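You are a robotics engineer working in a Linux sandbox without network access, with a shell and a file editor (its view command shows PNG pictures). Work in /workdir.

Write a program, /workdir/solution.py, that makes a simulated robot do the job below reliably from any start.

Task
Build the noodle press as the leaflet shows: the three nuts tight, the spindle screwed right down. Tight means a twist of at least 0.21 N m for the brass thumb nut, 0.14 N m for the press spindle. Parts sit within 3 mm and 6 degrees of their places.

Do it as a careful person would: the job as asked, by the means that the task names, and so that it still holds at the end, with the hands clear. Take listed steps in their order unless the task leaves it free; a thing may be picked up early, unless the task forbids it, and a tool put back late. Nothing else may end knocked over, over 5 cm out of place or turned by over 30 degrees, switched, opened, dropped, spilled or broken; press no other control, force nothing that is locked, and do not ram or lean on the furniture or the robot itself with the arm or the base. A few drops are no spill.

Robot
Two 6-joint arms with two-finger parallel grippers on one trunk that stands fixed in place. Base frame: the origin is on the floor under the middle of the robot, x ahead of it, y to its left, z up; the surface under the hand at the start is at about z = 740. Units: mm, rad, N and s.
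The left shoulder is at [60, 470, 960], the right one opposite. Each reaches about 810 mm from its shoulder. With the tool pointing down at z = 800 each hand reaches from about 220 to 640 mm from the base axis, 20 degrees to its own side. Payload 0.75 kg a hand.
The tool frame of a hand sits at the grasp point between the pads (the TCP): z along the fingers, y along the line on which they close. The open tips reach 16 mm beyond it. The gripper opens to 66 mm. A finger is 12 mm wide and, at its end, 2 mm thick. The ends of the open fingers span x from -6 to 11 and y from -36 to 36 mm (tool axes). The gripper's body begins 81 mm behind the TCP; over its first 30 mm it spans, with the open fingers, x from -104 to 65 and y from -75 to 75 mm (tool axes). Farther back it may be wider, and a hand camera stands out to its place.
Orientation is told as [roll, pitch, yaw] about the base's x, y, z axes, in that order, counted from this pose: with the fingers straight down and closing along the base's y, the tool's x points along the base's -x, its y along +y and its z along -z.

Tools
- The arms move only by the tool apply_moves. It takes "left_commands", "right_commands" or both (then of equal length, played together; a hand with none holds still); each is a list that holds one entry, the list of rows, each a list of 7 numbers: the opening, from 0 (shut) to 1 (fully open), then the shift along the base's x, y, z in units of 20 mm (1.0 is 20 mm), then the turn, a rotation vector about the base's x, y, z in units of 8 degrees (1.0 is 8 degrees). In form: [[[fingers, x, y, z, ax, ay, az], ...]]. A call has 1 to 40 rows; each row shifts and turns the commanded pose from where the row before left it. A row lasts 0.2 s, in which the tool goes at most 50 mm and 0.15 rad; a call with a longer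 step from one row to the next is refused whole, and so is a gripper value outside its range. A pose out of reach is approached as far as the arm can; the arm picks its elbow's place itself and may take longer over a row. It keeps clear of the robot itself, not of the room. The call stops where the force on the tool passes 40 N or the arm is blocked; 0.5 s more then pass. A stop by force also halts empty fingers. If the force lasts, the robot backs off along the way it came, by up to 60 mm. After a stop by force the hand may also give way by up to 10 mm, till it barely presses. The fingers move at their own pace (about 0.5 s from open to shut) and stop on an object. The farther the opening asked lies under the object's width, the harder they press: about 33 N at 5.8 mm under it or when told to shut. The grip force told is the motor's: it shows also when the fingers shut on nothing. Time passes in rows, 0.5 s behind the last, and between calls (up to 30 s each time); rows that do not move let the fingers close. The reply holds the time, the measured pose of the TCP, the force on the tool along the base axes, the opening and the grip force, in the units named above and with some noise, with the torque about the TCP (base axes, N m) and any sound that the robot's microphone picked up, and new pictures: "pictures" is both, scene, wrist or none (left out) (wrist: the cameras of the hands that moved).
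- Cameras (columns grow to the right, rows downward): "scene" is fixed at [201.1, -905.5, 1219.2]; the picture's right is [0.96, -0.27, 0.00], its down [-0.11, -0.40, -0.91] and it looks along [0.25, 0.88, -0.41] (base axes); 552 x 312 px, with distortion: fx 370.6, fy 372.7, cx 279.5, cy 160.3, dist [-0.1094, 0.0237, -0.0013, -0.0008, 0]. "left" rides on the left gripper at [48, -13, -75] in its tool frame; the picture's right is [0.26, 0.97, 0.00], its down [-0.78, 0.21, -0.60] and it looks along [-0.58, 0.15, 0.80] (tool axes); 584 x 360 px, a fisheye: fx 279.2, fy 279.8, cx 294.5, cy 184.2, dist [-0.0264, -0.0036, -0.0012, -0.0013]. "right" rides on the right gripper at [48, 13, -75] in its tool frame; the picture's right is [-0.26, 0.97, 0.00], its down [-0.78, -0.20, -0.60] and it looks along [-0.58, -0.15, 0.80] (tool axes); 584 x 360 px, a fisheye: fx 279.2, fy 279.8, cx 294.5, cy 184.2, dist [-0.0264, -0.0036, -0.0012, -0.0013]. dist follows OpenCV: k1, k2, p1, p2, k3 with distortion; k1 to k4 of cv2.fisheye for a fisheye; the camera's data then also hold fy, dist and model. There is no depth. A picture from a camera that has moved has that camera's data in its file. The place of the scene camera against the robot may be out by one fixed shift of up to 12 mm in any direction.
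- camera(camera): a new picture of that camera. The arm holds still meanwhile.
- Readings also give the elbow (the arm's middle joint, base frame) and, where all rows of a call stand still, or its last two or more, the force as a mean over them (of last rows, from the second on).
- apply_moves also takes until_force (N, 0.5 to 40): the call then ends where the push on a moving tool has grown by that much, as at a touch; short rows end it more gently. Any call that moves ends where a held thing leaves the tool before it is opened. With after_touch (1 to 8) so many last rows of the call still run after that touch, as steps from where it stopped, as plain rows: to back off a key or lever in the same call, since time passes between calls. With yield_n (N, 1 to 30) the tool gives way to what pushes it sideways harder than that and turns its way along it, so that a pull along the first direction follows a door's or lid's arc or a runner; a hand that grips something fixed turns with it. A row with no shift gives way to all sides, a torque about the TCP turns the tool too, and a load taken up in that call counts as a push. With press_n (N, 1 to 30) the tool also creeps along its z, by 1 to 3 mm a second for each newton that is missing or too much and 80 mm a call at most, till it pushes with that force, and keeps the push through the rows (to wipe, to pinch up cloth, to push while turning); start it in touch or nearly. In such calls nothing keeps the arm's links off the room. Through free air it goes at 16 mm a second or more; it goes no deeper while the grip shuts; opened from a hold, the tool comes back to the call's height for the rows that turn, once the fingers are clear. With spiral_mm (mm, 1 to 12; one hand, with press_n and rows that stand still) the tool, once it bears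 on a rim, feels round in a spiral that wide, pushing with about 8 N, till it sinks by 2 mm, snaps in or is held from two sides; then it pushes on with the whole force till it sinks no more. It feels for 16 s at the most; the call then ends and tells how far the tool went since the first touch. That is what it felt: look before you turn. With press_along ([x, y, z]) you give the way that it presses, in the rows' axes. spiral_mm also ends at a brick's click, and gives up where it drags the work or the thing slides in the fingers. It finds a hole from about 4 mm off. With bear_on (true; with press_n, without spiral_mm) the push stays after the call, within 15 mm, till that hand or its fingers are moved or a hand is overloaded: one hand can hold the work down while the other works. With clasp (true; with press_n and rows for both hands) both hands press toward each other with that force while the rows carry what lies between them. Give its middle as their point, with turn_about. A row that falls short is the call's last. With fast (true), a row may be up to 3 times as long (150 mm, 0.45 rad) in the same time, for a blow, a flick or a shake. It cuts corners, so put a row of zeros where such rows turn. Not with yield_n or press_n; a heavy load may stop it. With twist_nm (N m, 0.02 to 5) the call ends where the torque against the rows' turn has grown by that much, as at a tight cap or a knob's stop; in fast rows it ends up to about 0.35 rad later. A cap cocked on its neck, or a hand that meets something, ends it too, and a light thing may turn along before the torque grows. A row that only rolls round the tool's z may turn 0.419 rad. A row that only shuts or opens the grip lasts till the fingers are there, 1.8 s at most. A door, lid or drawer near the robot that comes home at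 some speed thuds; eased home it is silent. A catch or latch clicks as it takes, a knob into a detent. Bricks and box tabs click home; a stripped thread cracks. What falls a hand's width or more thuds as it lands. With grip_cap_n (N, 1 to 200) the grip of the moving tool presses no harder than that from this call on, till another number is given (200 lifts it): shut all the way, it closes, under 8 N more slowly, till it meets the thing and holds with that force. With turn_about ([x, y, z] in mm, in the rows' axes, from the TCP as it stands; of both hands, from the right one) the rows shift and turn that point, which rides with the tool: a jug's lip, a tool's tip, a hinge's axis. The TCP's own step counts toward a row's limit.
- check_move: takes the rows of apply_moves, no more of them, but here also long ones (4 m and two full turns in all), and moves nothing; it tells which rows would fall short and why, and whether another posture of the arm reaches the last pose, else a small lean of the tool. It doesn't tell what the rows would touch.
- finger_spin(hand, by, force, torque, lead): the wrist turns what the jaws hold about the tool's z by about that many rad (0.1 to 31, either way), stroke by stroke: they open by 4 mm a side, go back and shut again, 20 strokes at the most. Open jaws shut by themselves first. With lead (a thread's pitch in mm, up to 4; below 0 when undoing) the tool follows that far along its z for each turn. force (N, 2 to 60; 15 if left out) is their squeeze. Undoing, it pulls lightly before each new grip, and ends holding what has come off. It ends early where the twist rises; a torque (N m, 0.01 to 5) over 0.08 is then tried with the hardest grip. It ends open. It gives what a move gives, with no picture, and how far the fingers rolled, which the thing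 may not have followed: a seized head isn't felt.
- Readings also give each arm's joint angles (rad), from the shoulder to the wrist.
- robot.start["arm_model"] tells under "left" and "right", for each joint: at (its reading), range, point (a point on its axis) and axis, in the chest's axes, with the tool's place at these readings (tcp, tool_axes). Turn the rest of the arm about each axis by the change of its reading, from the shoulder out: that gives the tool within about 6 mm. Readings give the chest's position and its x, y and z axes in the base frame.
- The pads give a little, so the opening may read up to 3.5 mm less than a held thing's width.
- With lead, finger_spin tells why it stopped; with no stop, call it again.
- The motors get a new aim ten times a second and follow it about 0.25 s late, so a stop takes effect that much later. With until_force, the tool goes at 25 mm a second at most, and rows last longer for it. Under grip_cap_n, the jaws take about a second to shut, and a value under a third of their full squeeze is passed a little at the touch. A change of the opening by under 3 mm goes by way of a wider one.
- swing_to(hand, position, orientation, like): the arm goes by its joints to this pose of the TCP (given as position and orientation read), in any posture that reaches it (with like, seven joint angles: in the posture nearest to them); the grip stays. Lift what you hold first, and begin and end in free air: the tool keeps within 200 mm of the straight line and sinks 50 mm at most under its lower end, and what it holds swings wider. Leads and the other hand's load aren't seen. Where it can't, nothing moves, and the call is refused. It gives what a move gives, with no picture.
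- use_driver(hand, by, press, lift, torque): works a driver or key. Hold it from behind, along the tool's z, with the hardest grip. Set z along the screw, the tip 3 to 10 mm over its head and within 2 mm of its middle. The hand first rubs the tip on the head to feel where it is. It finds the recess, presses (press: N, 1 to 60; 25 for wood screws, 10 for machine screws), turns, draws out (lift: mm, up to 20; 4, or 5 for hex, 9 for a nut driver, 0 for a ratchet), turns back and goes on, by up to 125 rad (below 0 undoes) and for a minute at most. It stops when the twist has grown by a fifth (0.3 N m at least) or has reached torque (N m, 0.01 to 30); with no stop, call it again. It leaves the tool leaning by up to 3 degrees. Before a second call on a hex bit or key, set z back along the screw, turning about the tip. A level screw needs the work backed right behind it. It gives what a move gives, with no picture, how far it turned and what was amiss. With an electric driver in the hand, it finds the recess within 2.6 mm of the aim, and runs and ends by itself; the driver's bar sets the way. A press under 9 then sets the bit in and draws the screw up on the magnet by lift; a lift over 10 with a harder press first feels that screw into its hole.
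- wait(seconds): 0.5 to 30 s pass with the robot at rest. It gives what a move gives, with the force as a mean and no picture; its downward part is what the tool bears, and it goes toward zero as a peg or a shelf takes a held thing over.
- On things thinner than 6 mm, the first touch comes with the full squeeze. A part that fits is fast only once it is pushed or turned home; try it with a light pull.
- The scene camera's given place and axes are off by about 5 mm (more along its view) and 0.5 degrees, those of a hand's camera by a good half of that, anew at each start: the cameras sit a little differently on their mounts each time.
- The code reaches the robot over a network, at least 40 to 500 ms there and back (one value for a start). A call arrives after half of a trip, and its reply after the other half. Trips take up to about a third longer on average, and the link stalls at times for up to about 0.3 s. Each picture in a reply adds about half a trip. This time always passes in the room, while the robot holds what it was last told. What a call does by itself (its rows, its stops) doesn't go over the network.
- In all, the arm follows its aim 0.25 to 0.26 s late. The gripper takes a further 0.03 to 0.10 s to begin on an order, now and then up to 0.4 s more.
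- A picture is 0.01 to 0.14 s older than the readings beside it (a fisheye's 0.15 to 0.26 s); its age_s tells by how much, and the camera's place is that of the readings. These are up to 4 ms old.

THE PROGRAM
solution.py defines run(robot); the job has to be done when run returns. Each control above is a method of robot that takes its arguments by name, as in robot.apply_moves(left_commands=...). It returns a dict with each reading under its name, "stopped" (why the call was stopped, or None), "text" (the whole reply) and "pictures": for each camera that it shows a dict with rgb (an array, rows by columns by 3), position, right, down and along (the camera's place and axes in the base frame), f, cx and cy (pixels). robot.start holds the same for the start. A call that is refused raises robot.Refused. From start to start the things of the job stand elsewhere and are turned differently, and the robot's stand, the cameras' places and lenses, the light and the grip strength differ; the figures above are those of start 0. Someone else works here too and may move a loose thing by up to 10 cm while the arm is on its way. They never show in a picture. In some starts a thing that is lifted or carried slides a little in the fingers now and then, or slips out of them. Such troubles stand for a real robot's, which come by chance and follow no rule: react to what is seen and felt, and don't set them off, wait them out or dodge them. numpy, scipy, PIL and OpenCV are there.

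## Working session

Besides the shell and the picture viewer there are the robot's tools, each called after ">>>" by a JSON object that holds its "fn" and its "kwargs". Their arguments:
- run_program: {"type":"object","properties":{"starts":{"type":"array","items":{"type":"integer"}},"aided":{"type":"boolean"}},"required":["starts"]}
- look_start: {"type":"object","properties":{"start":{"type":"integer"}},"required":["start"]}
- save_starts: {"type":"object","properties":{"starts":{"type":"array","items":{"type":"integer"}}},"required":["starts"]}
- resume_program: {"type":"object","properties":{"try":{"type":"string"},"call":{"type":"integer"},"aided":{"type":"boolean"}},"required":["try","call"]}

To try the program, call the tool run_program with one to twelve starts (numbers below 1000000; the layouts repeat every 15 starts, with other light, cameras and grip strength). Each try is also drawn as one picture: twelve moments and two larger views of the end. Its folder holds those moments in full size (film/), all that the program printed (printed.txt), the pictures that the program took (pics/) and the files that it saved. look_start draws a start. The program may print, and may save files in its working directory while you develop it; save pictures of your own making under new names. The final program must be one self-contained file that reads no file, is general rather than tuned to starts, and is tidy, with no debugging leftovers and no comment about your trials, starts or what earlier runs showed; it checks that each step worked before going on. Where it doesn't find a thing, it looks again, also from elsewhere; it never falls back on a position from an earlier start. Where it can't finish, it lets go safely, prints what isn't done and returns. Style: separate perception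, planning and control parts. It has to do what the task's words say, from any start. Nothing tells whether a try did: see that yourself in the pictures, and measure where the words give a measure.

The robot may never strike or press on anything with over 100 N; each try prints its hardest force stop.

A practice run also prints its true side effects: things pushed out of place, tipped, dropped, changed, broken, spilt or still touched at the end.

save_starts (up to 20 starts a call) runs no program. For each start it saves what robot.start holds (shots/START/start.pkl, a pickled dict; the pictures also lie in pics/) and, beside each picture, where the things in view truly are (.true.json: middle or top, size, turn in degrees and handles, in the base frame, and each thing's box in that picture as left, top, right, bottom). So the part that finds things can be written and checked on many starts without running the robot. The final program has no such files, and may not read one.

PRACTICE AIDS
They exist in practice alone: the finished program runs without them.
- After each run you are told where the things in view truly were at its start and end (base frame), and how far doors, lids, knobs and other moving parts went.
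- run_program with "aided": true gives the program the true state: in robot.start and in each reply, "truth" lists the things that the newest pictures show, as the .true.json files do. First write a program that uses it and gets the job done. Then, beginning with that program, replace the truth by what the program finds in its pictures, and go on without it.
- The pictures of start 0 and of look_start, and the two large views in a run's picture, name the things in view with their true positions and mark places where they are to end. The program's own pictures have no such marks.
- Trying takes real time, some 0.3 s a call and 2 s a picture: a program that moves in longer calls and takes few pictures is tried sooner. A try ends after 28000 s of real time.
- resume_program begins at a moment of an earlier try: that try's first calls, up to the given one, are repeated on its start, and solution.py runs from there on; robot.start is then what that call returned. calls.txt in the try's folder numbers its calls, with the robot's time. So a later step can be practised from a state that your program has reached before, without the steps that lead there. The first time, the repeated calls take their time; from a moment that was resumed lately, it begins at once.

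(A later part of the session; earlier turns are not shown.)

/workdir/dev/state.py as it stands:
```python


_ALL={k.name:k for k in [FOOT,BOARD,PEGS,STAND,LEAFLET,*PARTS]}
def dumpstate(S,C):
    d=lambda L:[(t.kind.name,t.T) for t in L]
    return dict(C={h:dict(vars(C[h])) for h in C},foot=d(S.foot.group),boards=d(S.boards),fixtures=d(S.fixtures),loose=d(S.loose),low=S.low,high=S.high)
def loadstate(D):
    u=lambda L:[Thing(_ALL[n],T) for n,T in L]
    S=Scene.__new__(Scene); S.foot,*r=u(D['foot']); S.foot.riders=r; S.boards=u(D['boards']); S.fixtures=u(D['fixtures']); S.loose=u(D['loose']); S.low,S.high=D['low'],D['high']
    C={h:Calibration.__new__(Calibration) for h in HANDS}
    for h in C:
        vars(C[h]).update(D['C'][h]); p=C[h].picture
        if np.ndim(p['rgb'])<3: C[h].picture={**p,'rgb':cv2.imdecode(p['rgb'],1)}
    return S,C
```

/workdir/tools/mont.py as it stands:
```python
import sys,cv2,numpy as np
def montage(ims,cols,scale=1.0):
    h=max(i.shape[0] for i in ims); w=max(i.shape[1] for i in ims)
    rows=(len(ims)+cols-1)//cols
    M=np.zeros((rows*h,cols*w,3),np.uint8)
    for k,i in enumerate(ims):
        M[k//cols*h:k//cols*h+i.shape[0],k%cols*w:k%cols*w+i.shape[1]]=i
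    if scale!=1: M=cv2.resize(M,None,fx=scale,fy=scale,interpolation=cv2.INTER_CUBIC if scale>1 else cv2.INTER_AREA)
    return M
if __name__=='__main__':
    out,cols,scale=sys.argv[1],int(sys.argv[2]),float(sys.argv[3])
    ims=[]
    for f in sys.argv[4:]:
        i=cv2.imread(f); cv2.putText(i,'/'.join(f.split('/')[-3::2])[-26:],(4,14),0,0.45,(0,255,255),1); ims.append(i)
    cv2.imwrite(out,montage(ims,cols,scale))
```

```bash
cd /workdir; cat src/42_drag.py src/50_control.py
```

```text
# ======================================================================================
# Planning: drawing the foot near enough for an upright hand to turn the nuts and the spindle
# ======================================================================================

NUT_REACH, SPINDLE_REACH = 570.0, 559.0
FOOT_GYRATION, DRAG_LAG = 60.0, 50.0
Drag = collections.namedtuple("Drag", "hand rod tool shift track")


def overreach(centres, yaws, margin=0.0):
    """How far beyond an upright hand's reach the worst of the nuts and the spindle is, for poses of the foot."""
    def distance(points):
        return np.min([length(points - SHOULDER[hand][:2]) for hand in HANDS], 0)

    angles = np.add.outer([heading(spoke[:3, 0]) for spoke in SPOKES], yaws)
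    rods = centres + ROD_CIRCLE * np.stack([np.cos(angles), np.sin(angles)], -1)
    return np.maximum(0, np.maximum(distance(rods).max(0) - NUT_REACH, distance(centres) - SPINDLE_REACH) + margin)


def trailed(centre, pin, shifts, count=12):
    """The tracks of the foot's centre, and how far it turns, when a rod is moved by each of the shifts."""
    angles, tracks = np.full(len(shifts), heading(pin - centre)), []
    for done in np.arange(1, count + 1) / count:
        angles = angles + ROD_CIRCLE * (np.cos(angles) * shifts[:, 1] - np.sin(angles) * shifts[:, 0]) / count / (ROD_CIRCLE ** 2 + FOOT_GYRATION ** 2)
        tracks.append(pin + done * shifts - ROD_CIRCLE * np.stack([np.cos(angles), np.sin(angles)], 1))
    return np.stack(tracks, 1), angles - heading(pin - centre)


def board_gap(boards, points):
    local = [abs(carried(inverse(board.T), points @ np.eye(2, 3))[..., :2]) - BOARD_HALF for board in boards]
    return np.min([length(np.maximum(p, 0)) for p in local], 0)


def next_drag(planner, farthest=np.inf):
    """The pull at a rod that brings the foot best within reach; None if it is, and no farther than that from either arm."""
    scene = planner.scene
    centre, yaw = scene.foot.T[:2, 3], heading(scene.foot.T[:3, 0])
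    if overreach(centre, yaw) == 0 and all(length(centre - SHOULDER[hand][:2]) < farthest for hand in HANDS):
        return None
    shifts, options = grid(np.arange(-200, 41, 8), span(96, 8)), []
    for index, rod in enumerate(RODS):
        tracks, turns = trailed(centre, (scene.foot.T @ rod)[:2, 3], shifts)
        ends, gaps = tracks[:, -1], board_gap(scene.boards, tracks) - FOOT_RADIUS
        cost = 0.25 * overreach(ends, yaw + turns, 10.0) + 0.01 * length(shifts)
        cost += sum((np.maximum(0, length(ends - SHOULDER[hand][:2]) - 560) / 80) ** 2 for hand in HANDS)
        cost += 0.5 * np.maximum(0, min(12, board_gap(scene.boards, centre) - FOOT_RADIUS) - gaps.min(1))
        cost += 0.2 * np.maximum(0, scene.low[0] + FOOT_RADIUS + 20 - ends[:, 0])
        options += [(cost[i], (index, np.r_[shifts[i], 0], np.vstack([centre, tracks[i]]))) for i in np.argsort(cost)[:12]]
    cloud = scene.cloud(without=scene.loose)

    def judge(option):
        index, shift, track = option
        pin = scene.foot.T @ RODS[index]
        stack = [part.skin for part in scene.foot.riders if part.kind is not NUT]
        tips = max([TABLE_Z + 85] + [points[length(points[:, :2] - pin[:2, 3]) < 16, 2].max(initial=0) + 4 for points in stack])
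        holds = []
        for hand, grip, T in itertools.product(HANDS, grips_at((0, 0, 0), Y, 8, [6], leans=LEANS[:7]), alike_poses(CUP, upright(pin, tips), 0)):
            tool = T @ grip.tool
            cost = planner.effort(hand, tool, shifted(tool, Z * (TABLE_Z + ROD_TOP + 20 - tips))) + 1.5 * (1 - (unit(shift) @ tool[:3, 1]) ** 2)
            if cost < np.inf:
                holds.append((cost + planner.effort(hand, shifted(tool, shift + DRAG_LAG * unit(shift)), shifted(tool, shift + Z * 90)), (hand, tool)))
        return cheapest(holds, lambda hold: (tightness(hand_shape(50).clearance(hold[1], cloud)), Drag(hold[0], index, hold[1], shift, track)))

    drag = cheapest(options, judge)[1]
    if drag is None:
        raise Setback("no way to draw the foot nearer")
    return drag


def swept_ground(drag):
    """Points on the ground that the foot passes over."""
    return (drag.track[:, None] + np.vstack([circle(48) * r for r in (FOOT_RADIUS, 60, 25)])[:, :2]).reshape(-1, 2)


def clearing_carry(planner, drag):
    """A carry that takes a loose part out of the foot's way, or None if the way is free."""
    ground = swept_ground(drag)
    tree = cKDTree(ground)
    blocking = [part for part in planner.scene.loose if tree.query(part.skin[:, :2])[0].min() < 18 and part.skin[:, 2].min() < BOARD_Z - 3]
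    if not blocking:
        return None
    carry = planner.move_aside(blocking, ground)
    if carry is None:
        raise Setback("no way to clear the foot's way")
    return carry


# ======================================================================================
# Control: rows for soft arms
# ======================================================================================

FRICTION_LAG = np.array([5, 10, 8.5, 2.5, 2.5, 5.5]) * 1e-3
DITHER = np.outer([2, -2, 1.5, -1.5, 1, -1, 0], FRICTION_LAG * [1, 1, -1, 1, -1, 1])
ROW_TURN, ROW_SHIFT, ROW_ROLL, ROWS_PER_CALL = 0.14, 46.0, 0.41, 40


def sag(q):
    """How far the joints hang below their command under the arm's own weight."""
    fore = q[1] + q[2]
    hand = math.sin(fore) * math.cos(q[4]) + math.cos(fore) * math.sin(q[4]) * math.cos(q[3])
    elbow = 5.0 * math.sin(fore) + 0.9 * hand
    return np.array([0, 8.4 * math.sin(q[1] + ELBOW_BEND) + elbow, elbow, 0, 0, 0]) * 2e-3


def eased(count):
    t = np.arange(1, count + 1) / count
    return t if count < 3 else 0.4 * t + 0.3 * (1 - np.cos(np.pi * t))


class Arm:
    """One arm. `goal` is where its joints are meant to be, `q` where they were read, `twist` the torque against driving a screw."""

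    def __init__(self, robot, hand):
        self.robot, self.hand = robot, hand
        self.calibration = Calibration(hand, robot.start)
        self.opening, self.load, self.in_hand, self.parked = FULL_OPENING, None, None, False
        self.read(robot.start)
        self.rebase()

    def read(self, reply):
        self.q = joint_reading(reply, self.hand)
        self.width = reply[self.hand + "_gripper_width"]
        self.twist = -float(np.dot(reply[self.hand + "_wrist_torque"], pose_reading(reply, self.hand)[:3, 2]))

    def rebase(self, limp=False):
        """Takes up the command where a stop has left it."""
        self.goal, self.trim = self.q, np.zeros(6)
        self.command = forward(self.hand, self.q if limp else self.q - sag(self.q))[2]
        self.sent = self.goal, self.command

    def rewind(self):
        """Forgets rows that were made but never sent."""
        self.goal, self.command = self.sent

    @property
    def tool(self):
        return self.calibration.tool(self.q)

    @property
    def aim(self):
        return self.calibration.tool(self.goal)

    @property
    def roll(self):
        """The last joint's goal, which falls as a screw is driven home."""
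        return SIDE[self.hand] * self.goal[5]

    @property
    def outwards(self):
        """The level directions away from the shoulder and across that, and the upward one."""
        return rot_z(heading(self.aim[:3, 3] - SHOULDER[self.hand])).T

    @property
    def miss(self):
        return twist_between(self.aim, self.tool)

    def row(self, twist=np.zeros(6)):
        self.command = nudged(self.command, twist)
        return np.r_[self.opening / FULL_OPENING, twist[3:] / 20, np.degrees(twist[:3]) / 8].tolist()

    def rows_toward(self, q):
        """Rows to the command that holds the joints at q; it is kept in reach, since the robot would cut it short."""
        trimmed = backward(self.hand, nudged(forward(self.hand, q - sag(q))[2], self.trim))
        twist = twist_between(self.command, forward(self.hand, np.clip(q if trimmed is None else trimmed, *JOINT_RANGE))[2])
        count = 1 + int(max(length(twist[:3]) / ROW_TURN, length(twist[3:]) / ROW_SHIFT))
        return [self.row(twist / count) for _ in range(count)]

    def rows_along(self, path):
        """Rows that lead each joint along the path by as much as its friction holds it back."""
        rows = []
        for q in path:
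            rows += self.rows_toward(q + FRICTION_LAG * np.clip((q - self.goal) / 0.002, -1, 1))
            self.goal = q
        return rows

    def rows_rest(self):
        """Rows that drop that lead, so that a shake leaves the joints where they are."""
        return self.rows_toward(self.goal)

    def rows_dither(self):
        """Rows that shake the joints free of their friction."""
        return [row for offset in DITHER for row in self.rows_toward(self.goal + offset)] + [self.row()]

    def rows_wiggle(self, radius):
        """Rows that rub the load round while it bears on something, against the outward push that comes with bearing."""
        rows = self.rows_rest()
        centre = self.command[:3, 3] - self.outwards[0] * 0.25 * max(0.0, self.miss[5])
        for t in np.linspace(0, 1, 13)[1:]:
            point = centre + radius * math.sin(np.pi * t) ** 0.6 * rot_z(2 * TURN * t)[:, 0]
            rows.append(self.row(np.r_[0, 0, 0, point - self.command[:3, 3]]))
        return rows

    def path_through(self, stations):
        """Evenly paced joint angles from the goal through the stations."""
        corners = np.array([self.goal, *stations])
        fine = np.concatenate([np.linspace(a, b, 8, endpoint=False) for a, b in zip(corners, corners[1:])] + [corners[-1:]])
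        poses = [forward(self.hand, q)[2] for q in fine]
        steps = np.array([twist_between(a, b) for a, b in zip(poses, poses[1:])])
        time = np.r_[0, np.cumsum(np.maximum(length(steps[:, :3]) / 0.095, length(steps[:, 3:]) / 32) + 1e-6)]
        moments = eased(int(time[-1]) + 1) * time[-1]
        return np.stack([np.interp(moments, time, column) for column in fine.T], 1)

    def path_to(self, target, pace):
        """Joint angles along the straight line to a tool pose."""
        start = self.aim
        twist = twist_between(start, target)
        count = 1 + int(max(length(twist[:3]) / 0.06, length(twist[3:]) / pace))
        path = [self.calibration.joints(nudged(start, twist * t)) for t in eased(count)]
        if any(q is None for q in path):
            raise Setback("a pose lies out of reach")
        return path

    def rows_line(self, target, pace=16.0):
        return self.rows_along(self.path_to(target, pace))

    def rows_up(self, rise, pace=12.0):
        """Rows that lift the tool straight up, as far as the arm reaches."""
        path = [self.calibration.joints(shifted(self.aim, Z * rise * t)) for t in eased(1 + int(rise / pace))] if rise > 0 else []
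        return self.rows_along(itertools.takewhile(lambda q: q is not None and q[2] > 0.3, path))

    def go(self, rows, hold=0):
        """Plays rows that nothing is meant to stop."""
        stopped = play({self: rows + [self.row()] * hold})
        if stopped:
            raise Setback("the %s arm was %s" % (self.hand, stopped))

    def travel(self, rows):
        """Plays rows through free air, where a wide miss tells that the command is not what it was thought to be."""
        self.go(rows, hold=1)
        if length(self.miss[3:]) > 25:
            self.rebase()

    def ease_off(self):
        """Takes back most of a downward push, with no lead that would lift the load."""
        q = self.calibration.joints(shifted(self.aim, Z * (self.miss[5] - 4)))
        if self.miss[5] > 6 and q is not None:
            self.goal = q
            self.go(self.rows_rest(), hold=1)

    def feel_down(self, farthest):
        """Sinks till the tool or its load meets something."""
        count = 1 + int(farthest / 5)
        play({self: [self.row(np.r_[0, 0, 0, -Z * farthest / count]) for _ in range(count)]}, until_force=12)
        self.rebase(limp=True)

    def settle(self, rows=(), tolerance=0.6, rounds=3):
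        """Plays the rows, then trims the command till the readings meet the goal."""
        rows = list(rows)
        for _ in range(rounds):
            self.go(rows + self.rows_dither())
            miss, rows = self.miss, []
            aside = miss[3:] + (np.cross(miss[:3], self.tool[:3, :3] @ self.in_hand[:3, 3]) if self.load else 0)
            if length(aside[:2]) < tolerance and abs(miss[5]) < 1.5 + tolerance and length(miss[:3]) < 0.012 * tolerance:
                break
            limit = np.repeat([0.05, 12.0], 3)
            self.trim = np.clip(self.trim - miss * [0.8, 0.8, 0.8, 1, 1, 0.7], -limit, limit)

    def nestle(self, rounds):
        """Settles where the fingers may touch something, and forgets the trim that this took."""
        trim = self.trim
        self.settle(tolerance=1.4, rounds=rounds)
        self.trim = trim

    def set_opening(self, opening):
        self.opening = min(max(opening, 0.0), FULL_OPENING)
        self.go([self.row()])

    def close_on(self, width):
        """Shuts the fingers, and tells whether they hold something of that width."""
        self.set_opening(0)
        return self.holds(width)

    def holds(self, width):
        return max(1.0, width - 4.5) < self.width < width + 3.0

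    def rows_roll(self, angle, pace=ROW_ROLL):
        """Rows that turn the last joint alone; a positive angle drives a screw home."""
        count = 1 + int(abs(angle) / pace)
        self.goal = self.goal + [0, 0, 0, 0, 0, -SIDE[self.hand] * angle]
        return [self.row(np.r_[self.command[:3, 2] * angle / count, 0, 0, 0]) for _ in range(count)]

    def look(self):
        picture = self.robot.camera(camera=self.hand)["pictures"][self.hand]
        return View(picture, self.calibration, self.q, self.width)


def play(rows, **options):
    """Sends the rows of one or both arms; returns why they were stopped, or None."""
    robot, count = next(iter(rows)).robot, max(len(r) for r in rows.values())
    rows = {arm: r + [arm.row()] * (count - len(r)) for arm, r in rows.items()}
    for first in range(0, count, ROWS_PER_CALL):
        commands = {arm.hand + "_commands": [r[first:first + ROWS_PER_CALL]] for arm, r in rows.items()}
        try:
            reply = robot.apply_moves(**commands, **options)
        except robot.Refused as refusal:
            reply = {**robot.wait(seconds=0.5), "stopped": "refused: %s" % refusal}
        stopped = reply["stopped"] or ("led out of its reach" if "out of reach" in reply["text"] else None)
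        for arm in rows:
            arm.read(reply)
            arm.sent = arm.goal, arm.command
            if stopped:
                arm.rebase(limp="now the measured one" in stopped)
        if stopped:
            return stopped
    return None
```

```bash
cd /workdir; cat src/60_job.py
```

```text
# ======================================================================================
# The job
# ======================================================================================

# Places from which the left hand looks at the table, as x, y, z, lean and roll; the right hand's are their mirror images.
STATIONS = [(500, 560, 980, 0.1, 1.4), (420, 560, 980, -0.15, 2.0), (520, 400, 980, 0.35, 2.7), (430, 300, 1000, 0.0, 1.4),
            (290, 390, 1000, -0.15, 0.0), (560, 210, 990, 0.45, -2.7), (400, 10, 990, 0.45, -2.7), (390, 130, 1000, 0.0, -1.4),
            (270, 170, 1000, -0.15, 0.0)]
PARKED = (330, 420, 1030, 0.0, 0.0)
PATIENCE = 22
# The places at which a part is tried in its seat, as steps away from the shoulder and sideways; a push drifts outward.
PECKS = np.array(sorted(grid(span(4, 2), span(3.4, 1.7), [0]), key=length)[:13]) - 0.5 * X

# The heights are those of the part's underside above the table when it is home, and of the TCP above that underside.
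# A stroke ends where the twist has grown by `stop`; `tight` is the twist that the task asks for.
Thread = collections.namedtuple("Thread", "pitch home tcp width opening period lift stop tight")
THREADS = {NUT: Thread(1.25, 135.0, 21.0, 28.0, 48.0, 0.1, 8.0, 0.19, 0.21),
           SPINDLE: Thread(1.5, 122.0, 58.0, 21.8, 38.0, np.pi, 29.0, 0.145, 0.14)}
AIMED_TWIST, TWIST_DOUBT = 0.32, 0.06


def station_pose(hand, x, y, z, lean, roll):
    return outward(hand, np.array([x, y * SIDE[hand], z], float), lean, roll * SIDE[hand])


class Job:
    def __init__(self, robot):
        self.arms = {hand: Arm(robot, hand) for hand in HANDS}
        self.scene = self.planner = self.focus = None
        self.tight, self.surveys, self.drags, self.burdened = [], 0, 0, 0

    # ---------------------------------------------------------------- getting about

    def rows_to(self, arm, tool):
        """Rows that take a hand to a pose by a clear way, once the other arm is out of it."""
        end = arm.calibration.joints(tool)
        if end is None:
            raise Setback("a pose lies out of reach")
        rows, arm.parked = [], False
        for q in route(self.scene, arm.calibration, arm.goal, end, max(arm.opening, arm.width), arm.load, arm.in_hand):
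            rows += arm.rows_along(arm.path_through([q])) if abs(q - arm.goal).max() > 1e-6 else []
        return rows

    def park(self, arm):
        if not arm.parked:
            arm.travel(self.rows_to(arm, station_pose(arm.hand, *PARKED)))
            arm.parked = True

    def call_up(self, hand, opening):
        """Gives the table over to one arm, and opens its fingers."""
        self.park(self.arms[HANDS[hand == HANDS[0]]])
        arm = self.arms[hand]
        arm.opening = opening
        return arm

    def withdraw(self, arm, opening, part):
        """Lets go of a part and draws the fingers off it."""
        arm.set_opening(opening)
        arm.load = None
        arm.go(arm.rows_line(hover_over(arm.aim, part), pace=10), hold=2)

    # ---------------------------------------------------------------- looking

    def tour(self):
        """Views of the whole table from both hands, each time from slightly other places."""
        if self.scene:
            for arm in self.arms.values():
                self.park(arm)
        other = np.array([25 * math.sin(2.1 * self.surveys), 30 * math.sin(4 * self.surveys), 0, 0, 0])
        self.surveys += 1
        views = []
        for pair in zip(STATIONS, STATIONS[::-1]):
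            rows = {}
            for arm, station in zip(self.arms.values(), pair):
                arm.opening, arm.parked = FULL_OPENING, False
                q = backward(arm.hand, station_pose(arm.hand, *(station + other)))
                rows[arm] = arm.rows_along(arm.path_through([q])) + [arm.row()]
            if play(rows):
                raise Setback("the arms were stopped while looking round")
            views += [arm.look() for arm in rows]
        return views

    def glance(self, point):
        """A few views of one place from the nearest hand."""
        arm = self.call_up(nearest_hand(point), FULL_OPENING)

        def remoteness(station):
            camera = station_pose(arm.hand, *station) @ arm.calibration.mount()
            return length(point - camera[:3, 3]) / max(0.05, unit(point - camera[:3, 3]) @ camera[:3, 2]) ** 3

        views = []
        for station in sorted(sorted(STATIONS, key=remoteness)[:4], key=lambda station: station[4]):
            arm.travel(self.rows_to(arm, station_pose(arm.hand, *station)))
            views.append(arm.look())
        return views

    def survey(self):
        if self.scene is None:
            self.scene = Scene(self.tour())
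            self.planner = Planner(self.scene, {hand: arm.calibration for hand, arm in self.arms.items()})
        else:
            self.scene.review(self.tour(), self.planner.likely_places())

    def find_foot_in(self, view):
        scene = self.scene
        if scene.track_foot([view]) < FAINTLY_SEEN and len(view.edges(scene.foot, scene.things)[0]) > 80:
            raise Setback("the press foot is not where it was")

    # ---------------------------------------------------------------- taking and putting

    def take(self, arm, carry):
        part, grip = carry.part, carry.grip
        part.T, self.focus = carry.take.T, carry.part.middle
        arm.settle(self.rows_to(arm, hover_over(part.T @ grip.tool, part)), rounds=1)
        for _ in range(3):
            before = part.middle
            if self.scene.track_part([arm.look()], part) < CLEARLY_SEEN:
                raise Setback("the %s is not where it was" % part.kind.name)
            arm.settle(arm.rows_line(hover_over(part.T @ grip.tool, part)), tolerance=1.2, rounds=2)
            if length(part.middle - before) < 5:
                break
        arm.go(arm.rows_line(shifted(part.T @ grip.tool, -Z), pace=8), hold=3)
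        if length(arm.miss[3:5]) > 2.5 or arm.miss[5] > 2.5:
            arm.nestle(2)
        if part.kind is HOLDER:
            arm.go(arm.rows_line(shifted(arm.aim, -Z * 3.5), pace=2), hold=1)
        if not arm.close_on(grip.width):
            self.withdraw(arm, carry.take.opening, part)
            raise Setback("the fingers missed the %s" % part.kind.name)
        arm.load, arm.in_hand = part, inverse(grip.tool)

    def rows_lift(self, arm):
        """Rows that lift the load off any peg; first it is drawn out from under the holder, or levelled so as not to jam on the rods."""
        T, kind, rows = arm.aim @ arm.in_hand, arm.load.kind, []
        outward = (carried(T, kind.middle) - self.scene.foot.middle) * [1, 1, 0]
        on_press, beyond = length(outward) < FOOT_RADIUS - 10, FOOT_RADIUS + kind.reach - length(outward)
        if self.scene.mounted(HOLDER) and T[2, 3] < BOARD_Z + 30 and beyond > 0:
            rows, on_press = arm.rows_up(12) + arm.rows_line(shifted(arm.aim, unit(outward) * beyond)), False
            T = arm.aim @ arm.in_hand
        elif on_press and kind in SNUG_PARTS and 0.03 < tilt_of(T) < 0.35:
            T = levelled(kind, T)
            rows = arm.rows_line(T @ inverse(arm.in_hand), pace=4)
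        return rows + arm.rows_up((TABLE_Z + ROD_TOP + 14 if on_press else BOARD_Z + 36) - carried(T, kind.hull)[:, 2].min())

    def sight_load(self, arm):
        """Looks at the load, and measures how it sits in the fingers."""
        view, part = arm.look(), arm.load
        part.T = view.tool @ arm.in_hand
        if self.scene.track_held(view, part, arm.in_hand) > FAINTLY_SEEN:
            arm.in_hand = inverse(view.tool) @ part.T
        else:
            part.T = view.tool @ arm.in_hand
        return view

    def set_down(self, arm, spot, width):
        """Sets the load on the ground in the pose given."""
        part = arm.load
        arm.settle(self.rows_lift(arm) + self.rows_to(arm, shifted(spot, Z * 24) @ inverse(arm.in_hand)), rounds=1)
        self.focus = spot[:3, 3]
        self.sight_load(arm)
        tool = squared_up(part.T, spot, 0) @ inverse(arm.in_hand)
        arm.settle(arm.rows_line(shifted(tool, Z * 12)), tolerance=1.5, rounds=2)
        arm.go(arm.rows_line(shifted(tool, -Z * 3), pace=4), hold=3)
        if arm.miss[5] > 13:
            raise Setback("the %s does not get down to the ground" % part.kind.name)
        part.T = tool @ arm.in_hand
        self.withdraw(arm, width + 2 * RELEASE_GAP + 4, part)
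        if self.scene.track_part([arm.look()], part) < FAINTLY_SEEN:
            raise Setback("the %s did not stay where it was set down" % part.kind.name)

    def over_seat(self, arm, step, key, height):
        """The tool pose that holds the load over its seat, with its underside at that height above the table."""
        T = squared_up(arm.aim @ arm.in_hand, self.planner.seat_pose(step, key), seat_spokes(step))
        return T @ pose(p=Z * (height - step.rest)) @ inverse(arm.in_hand)

    def sight_seat(self, arm, step, key):
        """Looks at the load and its seat; returns the twist that would bring the one into the other."""
        view = self.sight_load(arm)
        self.find_foot_in(view)
        for guide in self.scene.mounted(step.guide):
            self.scene.track([view], guide, IN_ITS_SEAT, 2.0)
        return twist_between(arm.load.T, squared_up(arm.load.T, self.planner.seat_pose(step, key), seat_spokes(step)))

    def line_up(self, arm, step, key, height):
        """Brings the load over its seat till the picture shows it near."""
        for _ in range(4):
            gap = self.sight_seat(arm, step, key)
            if length(gap[3:5]) < 4.5 and length(gap[:3]) < 0.06:
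                return
            arm.settle(arm.rows_line(self.over_seat(arm, step, key, height)), tolerance=1.0, rounds=2)

    def enter(self, arm, step, key, grip):
        """Gets the load's first millimetres into its seat, trying places round about where it is blocked."""
        aim_off = np.zeros(3)
        for peck in PECKS:
            self.line_up(arm, step, key, step.entry + LOOKING_GAP)
            if tilt_of(arm.in_hand @ grip.tool) > 0.12:
                T = self.over_seat(arm, step, key, step.rest) @ arm.in_hand
                self.planner.check_room(arm.hand, arm.load, Grip(inverse(arm.in_hand), grip.width), step, T)
            aside = aim_off if step.kind is DISH else peck @ arm.outwards
            arm.settle(arm.rows_line(shifted(self.over_seat(arm, step, key, step.entry + 7), aside), pace=6), tolerance=0.6, rounds=4)
            if self.push_in(arm, step, key):
                return
            aim_off = np.clip(aim_off + 0.6 * (self.planner.seat_pose(step, key) - arm.load.T)[:3, 3] * [1, 1, 0], -4, 4)
            arm.go(arm.rows_up(step.probe + LOOKING_GAP, pace=6), hold=2)
        raise Setback("the %s does not go into its place" % step.kind.name)

    def push_in(self, arm, step, key):
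        """Pushes the load down, wiggling it while it is caught on the way in; tells whether it has entered."""
        arm.go(arm.rows_line(shifted(arm.aim, -Z * (7 + step.probe)), pace=3), hold=2)
        for radius in (3.5, 5.0, 6.0):
            if arm.miss[5] > 4.5 and step.kind is not DISH:
                arm.go(arm.rows_wiggle(radius), hold=2)
            self.sight_seat(arm, step, key)
            depths = entry_depths(step, arm.load.T, self.planner.seat_pose(step, key))
            if depths.min() > 3.0 or depths.max() < 1.3 or arm.miss[5] < 4.5:
                break
        return depths.min() > 3.0

    def lower(self, arm, step, key, drop):
        """Slides the load down its guide, a stretch at a time, as far as it goes with a light push."""
        first, last = step.entry - step.probe, step.rest + (drop or -2.5)
        for height in np.linspace(first, last, 2 + int((first - last) / 18))[1:] if step.rest < first else ():
            if step.kind is CUP and height < step.rest + 6:
                arm.settle(arm.rows_line(self.over_seat(arm, step, key, step.rest + 6), pace=9), tolerance=0.8, rounds=2)
            arm.go(arm.rows_line(self.over_seat(arm, step, key, height), pace=9), hold=2)
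            for radius in (4.0, 5.5):
                if arm.miss[5] > 7:
                    arm.go(arm.rows_wiggle(radius), hold=2)
            if arm.miss[5] > 12:
                break
        arm.ease_off()

    def mount(self, arm, step, put, grip):
        """Puts the load into its seat."""
        part, key = arm.load, put.seat
        above = max(step.entry, ROD_TOP) + LOOKING_GAP
        arm.settle(self.rows_lift(arm) + self.rows_to(arm, shifted(put.T, Z * (above - step.rest)) @ inverse(arm.in_hand)), rounds=1)
        self.focus = self.scene.foot.middle
        if step.entry < ROD_TOP:
            self.line_up(arm, step, key, above)
            arm.settle(arm.rows_line(self.over_seat(arm, step, key, step.entry + LOOKING_GAP)), rounds=1)
        self.enter(arm, step, key, grip)
        self.lower(arm, step, key, put.drop)
        part.T = arm.tool @ arm.in_hand
        self.withdraw(arm, grip.width + 2 * RELEASE_GAP, part)
        self.check_seat(arm, part, step, key)

    def check_seat(self, arm, part, step, key):
        view, released = arm.look(), part.T
        part.T = squared_up(released, self.planner.seat_pose(step, key), seat_spokes(step))
        self.find_foot_in(view)
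        seat = squared_up(released, self.planner.seat_pose(step, key), seat_spokes(step))
        score = self.scene.track_seated(view, part, seat, max(0, released[2, 3] - seat[2, 3]) + 6)
        if score < FAINTLY_SEEN or not self.adopt(part, step, seat):
            raise Setback("the %s does not sit in its place" % part.kind.name)

    def adopt(self, part, step, seat):
        """Counts a part as mounted if it lies in the seat."""
        if part.kind is not step.kind or not sits(step, part.T, seat):
            return False
        T = squared_up(part.T, seat, seat_spokes(step))
        part.T = shifted(T, (part.T - T)[:3, 3] * [1, 1, 0] * (step.entry < ROD_TOP))
        self.scene.loose.remove(part)
        self.scene.foot.riders.append(part)
        return True

    def carry_out(self, carry):
        """Takes a part and puts it down; the way of holding it counts as a failure till that has worked."""
        way = carry.part.kind, carry.hand, carry.grip.lean
        self.planner.failures[way] += 1
        arm = self.call_up(carry.hand, carry.take.opening)
        self.take(arm, carry)
        if carry.step is SET_DOWN:
            self.set_down(arm, carry.put.T, carry.grip.width)
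        else:
            self.mount(arm, carry.step, carry.put, carry.grip)
        self.planner.failures[way] -= 1

    # ---------------------------------------------------------------- drawing the foot nearer

    def draw_foot(self, drag):
        arm, foot, rod = self.call_up(drag.hand, 40.0), self.scene.foot, RODS[drag.rod]
        self.focus, self.drags = foot.middle, self.drags + 1
        rise = Z * (TABLE_Z + ROD_TOP + 36 - drag.tool[2, 3])
        expected = (foot.T @ rod)[:3, 3]
        arm.settle(self.rows_to(arm, shifted(drag.tool, rise)), rounds=1)
        self.find_foot_in(arm.look())
        pin = (foot.T @ rod)[:3, 3]
        tool = shifted(drag.tool, (pin - expected) * [1, 1, 0])
        arm.settle(arm.rows_line(shifted(tool, rise)), tolerance=1.5, rounds=2)
        arm.go(arm.rows_line(tool), hold=2)
        arm.set_opening(0)
        held = arm.width > 3
        moved = self.pull(arm, tool, drag.shift) if held else np.zeros(3)
        arm.set_opening(40.0)
        arm.go(arm.rows_line(shifted(arm.aim, rise)), hold=2)
        turn = trailed(foot.T[:2, 3], pin[:2], moved[None, :2])[1][0]
        if self.scene.follow_foot(arm.look(), rod, pin + moved, turn) < FAINTLY_SEEN or not held:
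            raise Setback("the press foot did not follow the hand")

    def pull(self, arm, tool, shift):
        """Draws a held rod along, leading it by as much as the soft arm lags; returns how far it came."""
        moved, lag = np.zeros(3), np.zeros(3)
        for _ in range(9):
            if (shift - moved) @ unit(shift) < 5:
                break
            stretch = unit(shift - moved) * min(40.0, length(shift - moved))
            arm.go(arm.rows_line(shifted(tool, moved + stretch + lag), pace=7), hold=2)
            moved, lag = (arm.tool - tool)[:3, 3] * [1, 1, 0], -arm.miss[3:] * [1, 1, 0]
            lag = unit(lag) * min(length(lag), DRAG_LAG)
        arm.go(arm.rows_line(shifted(tool, moved)) + arm.rows_dither())
        return moved

    # ---------------------------------------------------------------- screwing

    def sight_screw(self, arm, part):
        """Looks at a nut or the spindle; returns how far it still is above its home."""
        view, foot, home = arm.look(), self.scene.foot, THREADS[part.kind].home
        self.find_foot_in(view)
        local = inverse(foot.T) @ part.T
        lowest = foot.T @ shifted(local, Z * (home - local[2, 3]))
        if self.scene.track_screw(view, part, lowest) < FAINTLY_SEEN:
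            foot.riders.remove(part)
            raise Setback("the %s is not on its thread" % part.kind.name)
        return (inverse(foot.T) @ part.T)[2, 3] - home

    def screw(self, part):
        """Turns a nut or the spindle home and tightens it."""
        thread = THREADS[part.kind]
        hand, tool = self.planner.turning_pose(part, thread)
        arm = self.call_up(hand, thread.opening)
        self.focus = self.scene.foot.middle
        arm.settle(self.rows_to(arm, hover_over(tool, part)), rounds=1)
        left = self.sight_screw(arm, part)
        for _ in range(3):
            tool = self.planner.turning_pose(part, thread, [hand])[1]
            arm.settle(arm.rows_along(arm.path_through([arm.calibration.joints(hover_over(tool, part))])), tolerance=1.0)
            self.straddle(arm, arm.rows_line(tool, pace=8))
            twist = self.tighten(arm, thread) if self.turn_home(arm, thread, left) else 0.0
            self.withdraw(arm, thread.opening, part)
            left = self.sight_screw(arm, part)
            if left < 3.2 and twist >= thread.tight + TWIST_DOUBT:
                print("A %s is home, tightened with %.2f N m." % (part.kind.name, twist))
                self.tight.append(part)
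                return
        raise Setback("the %s does not go home" % part.kind.name)

    def straddle(self, arm, rows):
        """Brings the open fingers round a screw's head."""
        arm.go(rows + [arm.row()] + arm.rows_rest())
        if length(arm.miss[3:5]) > 3.0 or abs(arm.miss[5]) > 2.8:
            arm.nestle(3)

    def turn_home(self, arm, thread, left):
        """Turns stroke by stroke till the twist rises, and tells whether it did; ends with open fingers at a stroke's start."""
        met = False
        while not met and left > -5 and arm.close_on(thread.width):
            first, goal, trim = arm.roll, arm.goal, arm.trim
            stroke = first + ROLL_LIMIT - 0.1
            free = min(stroke, max(0.0, left - 1.5) / thread.pitch * TURN)
            arm.go(arm.rows_line(shifted(arm.aim, -Z * (6.0 if left > 7 else 3.0))))
            rows = (arm.rows_roll(free) if free else []) + (arm.rows_roll(stroke - free, 0.2) if free < stroke else [])
            stopped = play({arm: rows}, twist_nm=thread.stop)
            if stopped and "torque" not in stopped:
                raise Setback("the %s arm was %s" % (arm.hand, stopped))
            met, arm.goal, arm.trim = bool(stopped), np.r_[goal[:5], arm.goal[5]], trim
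            sink = (first - arm.roll) / TURN * thread.pitch
            arm.go(arm.rows_rest())
            arm.set_opening(thread.opening)
            back = (ROLL_LIMIT - 0.1 - arm.roll) // thread.period * thread.period
            lift = thread.lift * (back > 0)
            rows = arm.rows_line(shifted(arm.aim, Z * (lift - min(sink, max(left, 0.0)))), pace=12) + arm.rows_rest() + arm.rows_roll(-back)
            self.straddle(arm, rows + (arm.rows_line(shifted(arm.aim, -Z * lift), pace=12) if lift else []))
            left -= sink
        return met

    def tighten(self, arm, thread):
        """Winds on a little at a time while the grip holds; returns the twist that the screw bore, beyond the wrist's own friction."""
        arm.go(arm.rows_roll(0.06), hold=3)
        friction, twist = max(arm.twist, 0.0), 0.0
        if arm.close_on(thread.width):
            while twist < AIMED_TWIST and arm.roll > 0.3 - ROLL_LIMIT and arm.width > thread.width - 2.8:
                arm.go(arm.rows_roll(np.clip(0.6 * (AIMED_TWIST - twist), 0.04, 0.15), 0.08), hold=3)
                twist = max(twist, arm.twist - friction)
        return twist

    # ---------------------------------------------------------------- the order of things

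    def next_step(self):
        """Does the next piece of the job."""
        scene, planner = self.scene, self.planner
        for step in STEPS:
            seats = planner.open_seats(step)
            slack = [part for part in scene.mounted(step.kind) if step.kind in THREADS and part not in self.tight]
            if seats or slack:
                break
        if scene.missing and self.surveys < 3 or seats and not any(part.kind is step.kind for part in scene.loose):
            self.focus = None
            raise Setback("not found: " + ", ".join(kind.name for kind in scene.missing))
        drag = next_drag(planner, np.inf if self.drags else 720.0)
        carry = clearing_carry(planner, drag) if drag else planner.next_carry(step) if seats else None
        if carry:
            self.carry_out(carry)
        elif drag:
            self.draw_foot(drag)
        else:
            self.screw(slack[0])

    def free_hand(self, arm):
        """Empties a hand after a setback and lifts it clear."""
        part = arm.load
        arm.rewind()
        held = part and arm.width > 1.0
        self.burdened += bool(held)
        if held and self.burdened < 4:
            part.T, width = arm.tool @ arm.in_hand, arm.width
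            self.set_down(arm, self.planner.spot_for_load(arm.hand, part, Grip(inverse(arm.in_hand), width, 0)), width)
        elif not arm.parked:
            if held:
                arm.feel_down(carried(arm.tool @ arm.in_hand, part.kind.hull)[:, 2].min() - TABLE_Z + 5)
            if part:
                self.scene.loose.remove(part)
                arm.load, self.focus = None, arm.tool[:3, 3] * [1, 1, 0] + Z * BOARD_Z
            arm.set_opening(max(arm.opening, arm.width + 10))
            lifted = raised(arm.calibration, arm.goal, 40)
            arm.go(arm.rows_along(arm.path_through([arm.goal if lifted is None else lifted])))

    def recover(self):
        """Empties the hands and looks anew, first at the place of the trouble, then everywhere."""
        if self.scene:
            for arm in self.arms.values():
                self.free_hand(arm)
        focus, self.focus, self.burdened = self.focus, None, 0
        if focus is not None:
            self.scene.review(self.glance(focus), self.planner.likely_places(), focus, 190.0)
        if focus is None or self.scene.missing:
            self.survey()
        for (step, seat), part in itertools.product(self.planner.next_seats(), list(self.scene.loose)):
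            self.adopt(part, step, seat)

    def undone(self):
        mounted = self.scene.foot.riders if self.scene else []
        return ["%s a %s" % (verb, kind.name) for verb, kinds, done in (("place", PARTS, mounted), ("tighten", THREADS, self.tight))
                for kind in kinds for _ in range(kind.count - sum(part.kind is kind for part in done))]

    def run(self):
        """Works on till the job is done, or till it has not got any further for a long while."""
        action, least, patience = self.recover, np.inf, PATIENCE
        while self.undone() and patience:
            try:
                action()
                action = self.next_step
            except Setback as setback:
                print("Setback:", setback)
                action = self.recover
            left = len(self.undone())
            least, patience = min(least, left), PATIENCE if left < least else patience - 1
        self.finish()

    def finish(self):
        """Leaves both hands empty and clear of the press, and tells how the job stands."""
        for arm in self.arms.values() if self.scene else ():
            for attempt in range(5):
                try:
                    if attempt or self.undone():
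                        self.free_hand(arm)
                    self.park(arm)
                    break
                except Setback as setback:
                    print("While clearing the %s hand: %s" % (arm.hand, setback))
        print("Not done: " + "; ".join(self.undone()) if self.undone() else "The noodle press is built.")


def run(robot):
    Job(robot).run()
```

```bash
cd /workdir; cat tools/hubtest.py; cat tools/dev.py; cat tools/ed.py; ls dev tools; cat dev/instr.py
```

```text
exec(open('/workdir/tools/dev.py').read())
import re
OVER=pose(rot_y(np.pi),Z*19)
def explained(views,thing,bl):
    out=np.zeros(2)
    for view in views:
        points,tangents=view.edges(thing,bl,1.5)
        if len(points)<4: continue
        pixels,slopes=view.slopes(points); nx,ny=edge_normals(slopes,tangents).T
        agree=(sampled(view.grain,pixels)*np.stack([nx*nx-ny*ny,2*nx*ny],1)).sum(1)
        w=1/np.exp(-0.5*(length(pixels[:,None]-pixels)/1.8)**2).sum(1)
        out+=agree@w,w.sum()
    return out
res=[]
for name in sys.argv[2:]:
    R=Run(name); T=open(R.dir+'/trace.txt').read(); o=''
    for m in re.finditer(r'(?m)^ *(\d+) +\S+ +(known|track \S+|held \S+|screw \S+) brass thumb nut \((.*?)\) t(\S+) err\S+ t(\d+)',T):
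        n=int(m[1]); mid=np.array(eval(m[3])); 
        if m[2]=='known':
            if n not in R.states: continue
            S,C=R.state(n); cams=R.cams(0,n); cams=cams[-18:] if cams[-5]>cams[-1]-9 else cams[-4:]
            V=[R.view(c,C) for c in cams]
        else:
            if R.L[n-R.first][0]!='camera' or m[2][0]!='t' and not ('91' in name and n<600): continue
            S,C=R.state(n); V=[R.view(n,C)]
        nuts=[t for t in S.things if t.kind is NUT]
        if not nuts: continue
        nut=min(nuts,key=lambda t:length(t.middle-mid))
        if length(nut.middle-mid)>15: nut=Thing(NUT,pose(p=mid-NUT.middle))
        nut.T=shifted(nut.T,mid-nut.middle); V=closest_views(V,mid,7)
        if not V: continue
        bl=[t for t in S.things if t is not nut]
        nut.expect(FREE); adjust(V,[nut],CLOSE_FIT,bl,cameras=False); balance(V,S.boards)
        e=evidence(V,nut,bl)
        if e<.3: continue
        a=explained(V,nut,bl); other=Thing(NUT,nut.T@OVER,FREE); b0=explained(V,other,bl); adjust(V,[other],(1.5,1.2,1,1),bl,cameras=False); b=explained(V,other,bl)
        res.append((name[4:],n,m[2][:5],len(V),int(m[5]),e,a,b0,b))
pickle.dump(res,open(sys.argv[1],'wb'))
import glob,pickle,sys,time,os
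_src=''.join(open(f).read() for f in sorted(glob.glob('/workdir/src/*.py')))
open('/tmp/all.py','w').write(_src)
exec(compile(_src,'/tmp/all.py','exec'))
exec(open('/workdir/tools/mont.py').read().split('if __name__')[0])
np.set_printoptions(suppress=True,linewidth=200,precision=2)
KINDS={'iron press foot':FOOT,'catch dish':DISH,'long steel sleeve':LONG_SLEEVE,'short black sleeve':SHORT_SLEEVE,'red cup holder':HOLDER,'brass noodle cup':CUP,'piston':PISTON,'blue bridge':BRIDGE,'brass thumb nut':NUT,'press spindle':SPINDLE}
def readlog(run):
    if os.path.exists(run+'/log.pkl'):
        return [('start',{},e[1]) if len(e)==2 else e for e in pickle.load(open(run+'/log.pkl','rb'))]
    f=open(run+'/log.pk','rb'); L=[]
    while True:
        try: L.append(pickle.load(f))
        except Exception: return L
def picture(p):
    return p if np.ndim(p['rgb'])==3 else {**p,'rgb':cv2.imdecode(p['rgb'],1)}
def loadviews(run,limit=999,first=False):
    L=readlog(run); C={h:Calibration(h,L[0][2]) for h in HANDS}; V=[]; last={}
    for i,(n,k,r) in enumerate(L):
        if 'left_position' in r or 'right_position' in r: last={**last,**r}
        if i==0 and not first: continue
        for h,p in (r.get('pictures') or {}).items():
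            if h in HANDS and len(V)<limit:
                v=View(picture(p),C[h],joint_reading(last,h),last[h+'_gripper_width']); v.truth=r.get('truth'); v.call=i; V.append(v)
    return V,C
def truths(V):
    T=[]
    for v in V:
        for t in v.truth or []:
            if not any(u['name']==t['name'] and length(np.subtract(u['centre'],t['centre']))<6 for u in T): T.append(t)
    return T
def truemid(t):
    c=np.array(t['centre'],float)
    if KINDS.get(t['name']) in (HOLDER,BRIDGE): c=c-rot_z(np.radians(t['yaw']))@[0,17.6,0]
    return c
def truething(t):
    k=KINDS[t['name']]; p=truemid(t); p[2]=t['foot_top_z'][0]
    return Thing(k,pose(rot_z(np.radians(t['yaw'])),p))
def overlay(v,things,sc=1,blockers=None,mask=True,spacing=5):
    im=cv2.resize(v.rgb[...,::-1],None,fx=sc,fy=sc,interpolation=cv2.INTER_CUBIC).copy()
    if mask:
        cs,_=cv2.findContours(cv2.resize(v.clear,None,fx=sc,fy=sc),cv2.RETR_LIST,cv2.CHAIN_APPROX_NONE); cv2.drawContours(im,cs,-1,(255,0,255),1)
    bl=[p for t in things for p in t.group if p.kind is not BOARD] if blockers is None else blockers
    for o in things:
        for q in (v.project(v.edges(o,bl,spacing)[0])+.5)*sc-.5: cv2.circle(im,(int(q[0]*8),int(q[1]*8)),6,(0,255,0),-1,cv2.LINE_AA,3)
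    return im
SURV=sorted(glob.glob('/workdir/runs/01[34]_start*'))
def ground(run):
    V,C=loadviews(run,16)
    for h in HANDS: calibrate_mount([v for v in V if v.calibration.hand==h])
    for v in V: v.place()
    foot,boards=find_ground(V); return V,C,foot,boards
def cached(run):
    f='/tmp/g_%s.pk'%os.path.basename(run)
    if not os.path.exists(f):
        V,C,foot,boards=ground(run); l=find_leaflet(V,boards)
        pickle.dump(({h:vars(C[h]) for h in C},[v.twist for v in V],[t.T for t in [foot,l,*boards]]),open(f,'wb'))
    c,tw,Ts=pickle.load(open(f,'rb')); V,C=loadviews(run,16)
    for h in C: vars(C[h]).update(c[h])
    for v,t in zip(V,tw): v.twist=t; v.place()
    foot,l,*boards=[Thing(k,T) for k,T in zip([FOOT,LEAFLET,BOARD,BOARD],Ts)]
    balance(V,boards); return V,C,foot,boards,l
exec(open('/workdir/dev/state.py').read())

class Run:
    """A dev run: views by call number, with the run's own calibration."""
    def __init__(s,name):
        s.dir='/workdir/runs/'+name; s.L=readlog(s.dir); s.first=int(open(s.dir+'/trace.txt').readline().split()[0])
        s.states=sorted(int(f[-7:-3]) for f in glob.glob(s.dir+'/state_*.pk'))
    def state(s,n):
        return loadstate(pickle.load(open(s.dir+'/state_%04d.pk'%max([m for m in s.states if m<=n] or s.states[:1]),'rb')))
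    def reading(s,n):
        last={}
        for _,_,r in s.L[max(0,n-s.first-4):n-s.first+1]: last.update(r)
        return last
    def cams(s,lo=0,hi=99999): return [i+s.first for i,e in enumerate(s.L) if e[0]=='camera' and lo<=i+s.first<=hi]
    def view(s,n,C=None):
        C=C or s.state(n)[1]; r=s.L[n-s.first][2]; (h,p),=r['pictures'].items(); last=s.reading(n)
        v=View(picture(p),C[h],joint_reading(last,h),last[h+'_gripper_width']); v.truth=r.get('truth'); v.call=n; return v
def crop(v,point,half=70,sc=4,things=(),spacing=3):
    im=overlay(v,list(things),sc,mask=False,spacing=spacing); c=(v.project(np.array(point,float))*sc).astype(int); h=half*sc
    im=cv2.copyMakeBorder(im,h,h,h,h,cv2.BORDER_CONSTANT); c=np.clip(c,0,[584*sc,360*sc])
    im=im[c[1]:c[1]+2*h,c[0]:c[0]+2*h].copy(); cv2.putText(im,str(getattr(v,'call','')),(4,16),0,.55,(0,255,255),1); return im
def sheet(ims,cols,name):
    ims=list(ims); ims+= [0*ims[0]]*(-len(ims)%cols)
    cv2.imwrite('/workdir/view/%s.png'%name,np.vstack([np.hstack(ims[i:i+cols]) for i in range(0,len(ims),cols)]))
def near_truth(v,kind,p):
    c=[t for t in v.truth if KINDS.get(t['name']) is kind]
    return min(c,key=lambda t:length(truemid(t)-p)) if c else None
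def edit(name,*pairs):
    p='/workdir/'+(name if '/' in name else 'src/'+name); s=open(p).read()
    for a,b in pairs:
        if isinstance(a,tuple):
            i=s.index(a[0]); j=s.index(a[1],i+1) if a[1] else len(s); s=s[:i]+b+s[j:]
        else:
            assert s.count(a)==1,(s.count(a),a); s=s.replace(a,b)
    open(p,'w').write(s)
dev:
arm0.py
arm1.py
cal.py
instr.py
log.py
state.py

tools:
ba.py
base.py
build.py
depths.py
dev.py
ed.py
ep.py
errfit.py
findtest.py
heldtest.py
hinttest.py
hubtest.py
lay.py
lay2.py
mock.py
modelfit.py
mont.py
plansim.py
raw.py
recal.py
reltest.py
shapes.py
tr.py
truecam.py
vis.py


# ---- development instrumentation
import base64 as _b64, zlib as _zlib
np.set_printoptions(suppress=True, linewidth=220, precision=1)
_R = [None]; _F = open("trace.txt", "w"); _cpu = [_time.process_time()]
_NAMES = {'iron press foot':FOOT,'catch dish':DISH,'long steel sleeve':LONG_SLEEVE,'short black sleeve':SHORT_SLEEVE,'red cup holder':HOLDER,'brass noodle cup':CUP,'piston':PISTON,'blue bridge':BRIDGE,'brass thumb nut':NUT,'press spindle':SPINDLE}
def _say(*a):
    r = _R[0]; print("%4d %6.1f" % (r.n, r.t), *a, file=_F, flush=True)
def _v(x, d=1): return "(" + ",".join("%.*f" % (d, t) for t in x) + ")"
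def _tw(t): return _v(t[3:]) + _v(np.degrees(t[:3]))
def _true(thing):
    best = None
    for t in _R[0].truth or []:
        if _NAMES.get(t["name"]) is thing.kind:
            c = np.array(t["centre"], float)
            if thing.kind in (HOLDER, BRIDGE): c = c - rot_z(np.radians(t["yaw"])) @ [0, 17.6, 0]
            d = thing.middle - c
            if best is None or length(d) < length(best[0]): best = d, t
    return "" if best is None else " err%s t%s" % (_v(best[0]), best[1]["tilt"])
def _wrap(cls, name, before=None, after=None):
    f = getattr(cls, name)
    def g(*a, **k):
        if before: before(*a, **k)
        r = f(*a, **k)
        if after: after(r, *a, **k)
        return r
    setattr(cls, name, g)
_lean = lambda T: round(np.degrees(np.arccos(min(1, -T[2, 2]))))
def _th(t): return "%s %s t%.1f" % (t.kind.name, _v(t.middle), np.degrees(tilt_of(t.T))) + _true(t)
_wrap(Scene, "track", after=lambda r, s, views, thing, *a, **k: _say("    track %.2f" % r, _th(thing)))
_wrap(Scene, "track_held", after=lambda r, s, view, part, in_hand, *a: _say("    held %.2f" % r, _th(part), "slid", _tw(twist_between(in_hand, inverse(view.tool) @ part.T))))
_wrap(Scene, "track_seated", after=lambda r, s, view, part, seat, *a: _say("    seated %.2f" % r, _th(part), "gap", _tw(twist_between(seat, part.T))))
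_wrap(Scene, "track_screw", after=lambda r, s, view, part, lowest: _say("    screw %.2f" % r, _th(part), "gap", _tw(twist_between(lowest, part.T))))
_wrap(Scene, "sighting_over", after=lambda r, s, views, kind, seat, *a: _say("    hint %.2f" % r[0], _th(r[1]), "gap", _tw(twist_between(seat, r[1].T))))
_wrap(Job, "tighten", before=lambda s, arm, *a: _TW.clear(), after=lambda r, s, arm, *a: _say("   tighten %.2f" % r, " ".join(_TW), "miss", _tw(arm.miss)))
_TW = []
_wrap(Arm, "read", after=lambda r, s, reply: _TW.append("%.2f:%.2f:%.1f" % (SIDE[s.hand] * s.q[5], s.twist, s.width)))
_wrap(Job, "pull", after=lambda r, s, arm, tool, shift: _say("   pulled", _v(r), "of", _v(shift)))
_wrap(Job, "sight_seat", after=lambda r, s, arm, *a: _say("   seat gap", _tw(r), "miss", _tw(arm.miss), "w%.1f" % arm.width))
_wrap(Job, "carry_out", before=lambda s, c: _say("CARRY", c.hand, _th(c.part), "lean %d>%d" % (_lean(c.take.T @ c.grip.tool), _lean(c.put.T @ c.grip.tool)), "w%.0f" % c.grip.width, "to", _v(c.put.T[:3, 3], 0), "DOWN" * (c.step is SET_DOWN), "drop", c.put.drop))
_wrap(Job, "draw_foot", before=lambda s, d: _say("DRAG", d.hand, d.rod, _v(d.shift), _v(d.track[-1])))
_wrap(Job, "screw", before=lambda s, p: _say("SCREW", _th(p)))
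_wrap(Job, "recover", before=lambda s: _say("RECOVER", s.focus), after=lambda r, s: [_say("   known", _th(t)) for t in s.scene.foot.group + s.scene.loose])
_wrap(Job, "push_in", before=lambda s, arm, *a: _say("  push, miss", _tw(arm.miss)))
_wrap(Job, "enter", before=lambda s, *a: _say("  enter"), after=lambda r, s, *a: _say("  entered"))
_wrap(Arm, "close_on", after=lambda r, s, w: _say("   close", r, "w%.1f" % s.width, "miss", _tw(s.miss)))
_wrap(Arm, "rows_wiggle", before=lambda s, *a: _say("   wiggle, miss", _tw(s.miss)))
_wrap(Job, "withdraw", before=lambda s, arm, *a: _say("   let go, miss", _tw(arm.miss), "w%.1f" % arm.width))
_wrap(Setback, "__init__", before=lambda s, *a: _say("!! SETBACK", *a))
_play = play
def play(rows, **options):
    r = _play(rows, **options)
    if options: _say("   stroke", [("%.2f" % a.roll, "%.2f" % a.twist, "w%.1f" % a.width, _tw(a.miss)) for a in rows], options)
    if r: _say("   stopped:", r, ["%.2f" % a.twist for a in rows], options)
    return r
def _snapshot(job):
    D = dumpstate(job.scene, {h: a.calibration for h, a in job.arms.items()})
    for h in D["C"]:
        p = D["C"][h]["picture"]; D["C"][h]["picture"] = {**p, "rgb": cv2.imencode(".jpg", np.asarray(p["rgb"]))[1]}
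    D["arms"] = {h: {k: v for k, v in vars(a).items() if k not in ("robot", "calibration", "load")} for h, a in job.arms.items()}
    D["job"] = {k: v for k, v in vars(job).items() if k not in ("arms", "scene", "planner", "tight", "recover")}
    D["tight"] = [job.scene.foot.riders.index(p) for p in job.tight if p in job.scene.foot.riders]
    _pickle.dump(D, open("state_%04d.pk" % _R[0].n, "wb"))
    _say("state, cpu %.0f" % (_time.process_time() - _cpu[0]))
_wrap(Job, "next_step", before=_snapshot)
def run(robot):
    r = _R[0] = _Logged(robot)
    try:
        if _RESUME:
            D = _pickle.loads(_zlib.decompress(_b64.b64decode(_RESUME)))
            scene, C = loadstate(D)
            r.start = {**robot.start, "pictures": {h: C[h].picture for h in HANDS}}
            if "left_position" not in r.start: r.start.update(D["last"])
            job = Job(r); job.scene = scene; r.n = D["n"]
            for h, a in job.arms.items(): vars(a).update(D["arms"][h]); a.calibration = C[h]; a.sent = a.goal, a.command
            vars(job).update(D["job"]); job.planner = Planner(scene, C); job.tight = [scene.foot.riders[i] for i in D["tight"]]
            recover = job.recover
            def first(): job.recover = recover
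            job.recover = first
        else:
            job = Job(r)
        _HOOK(job)
        job.run()
    except Exception:
        _tb.print_exc(); _say(_tb.format_exc()); print(_tb.format_exc()[-900:])
    import resource; _say("END cpu %.0f" % _time.process_time(), "rss", resource.getrusage(0).ru_maxrss // 1024)
def _HOOK(job): pass
```

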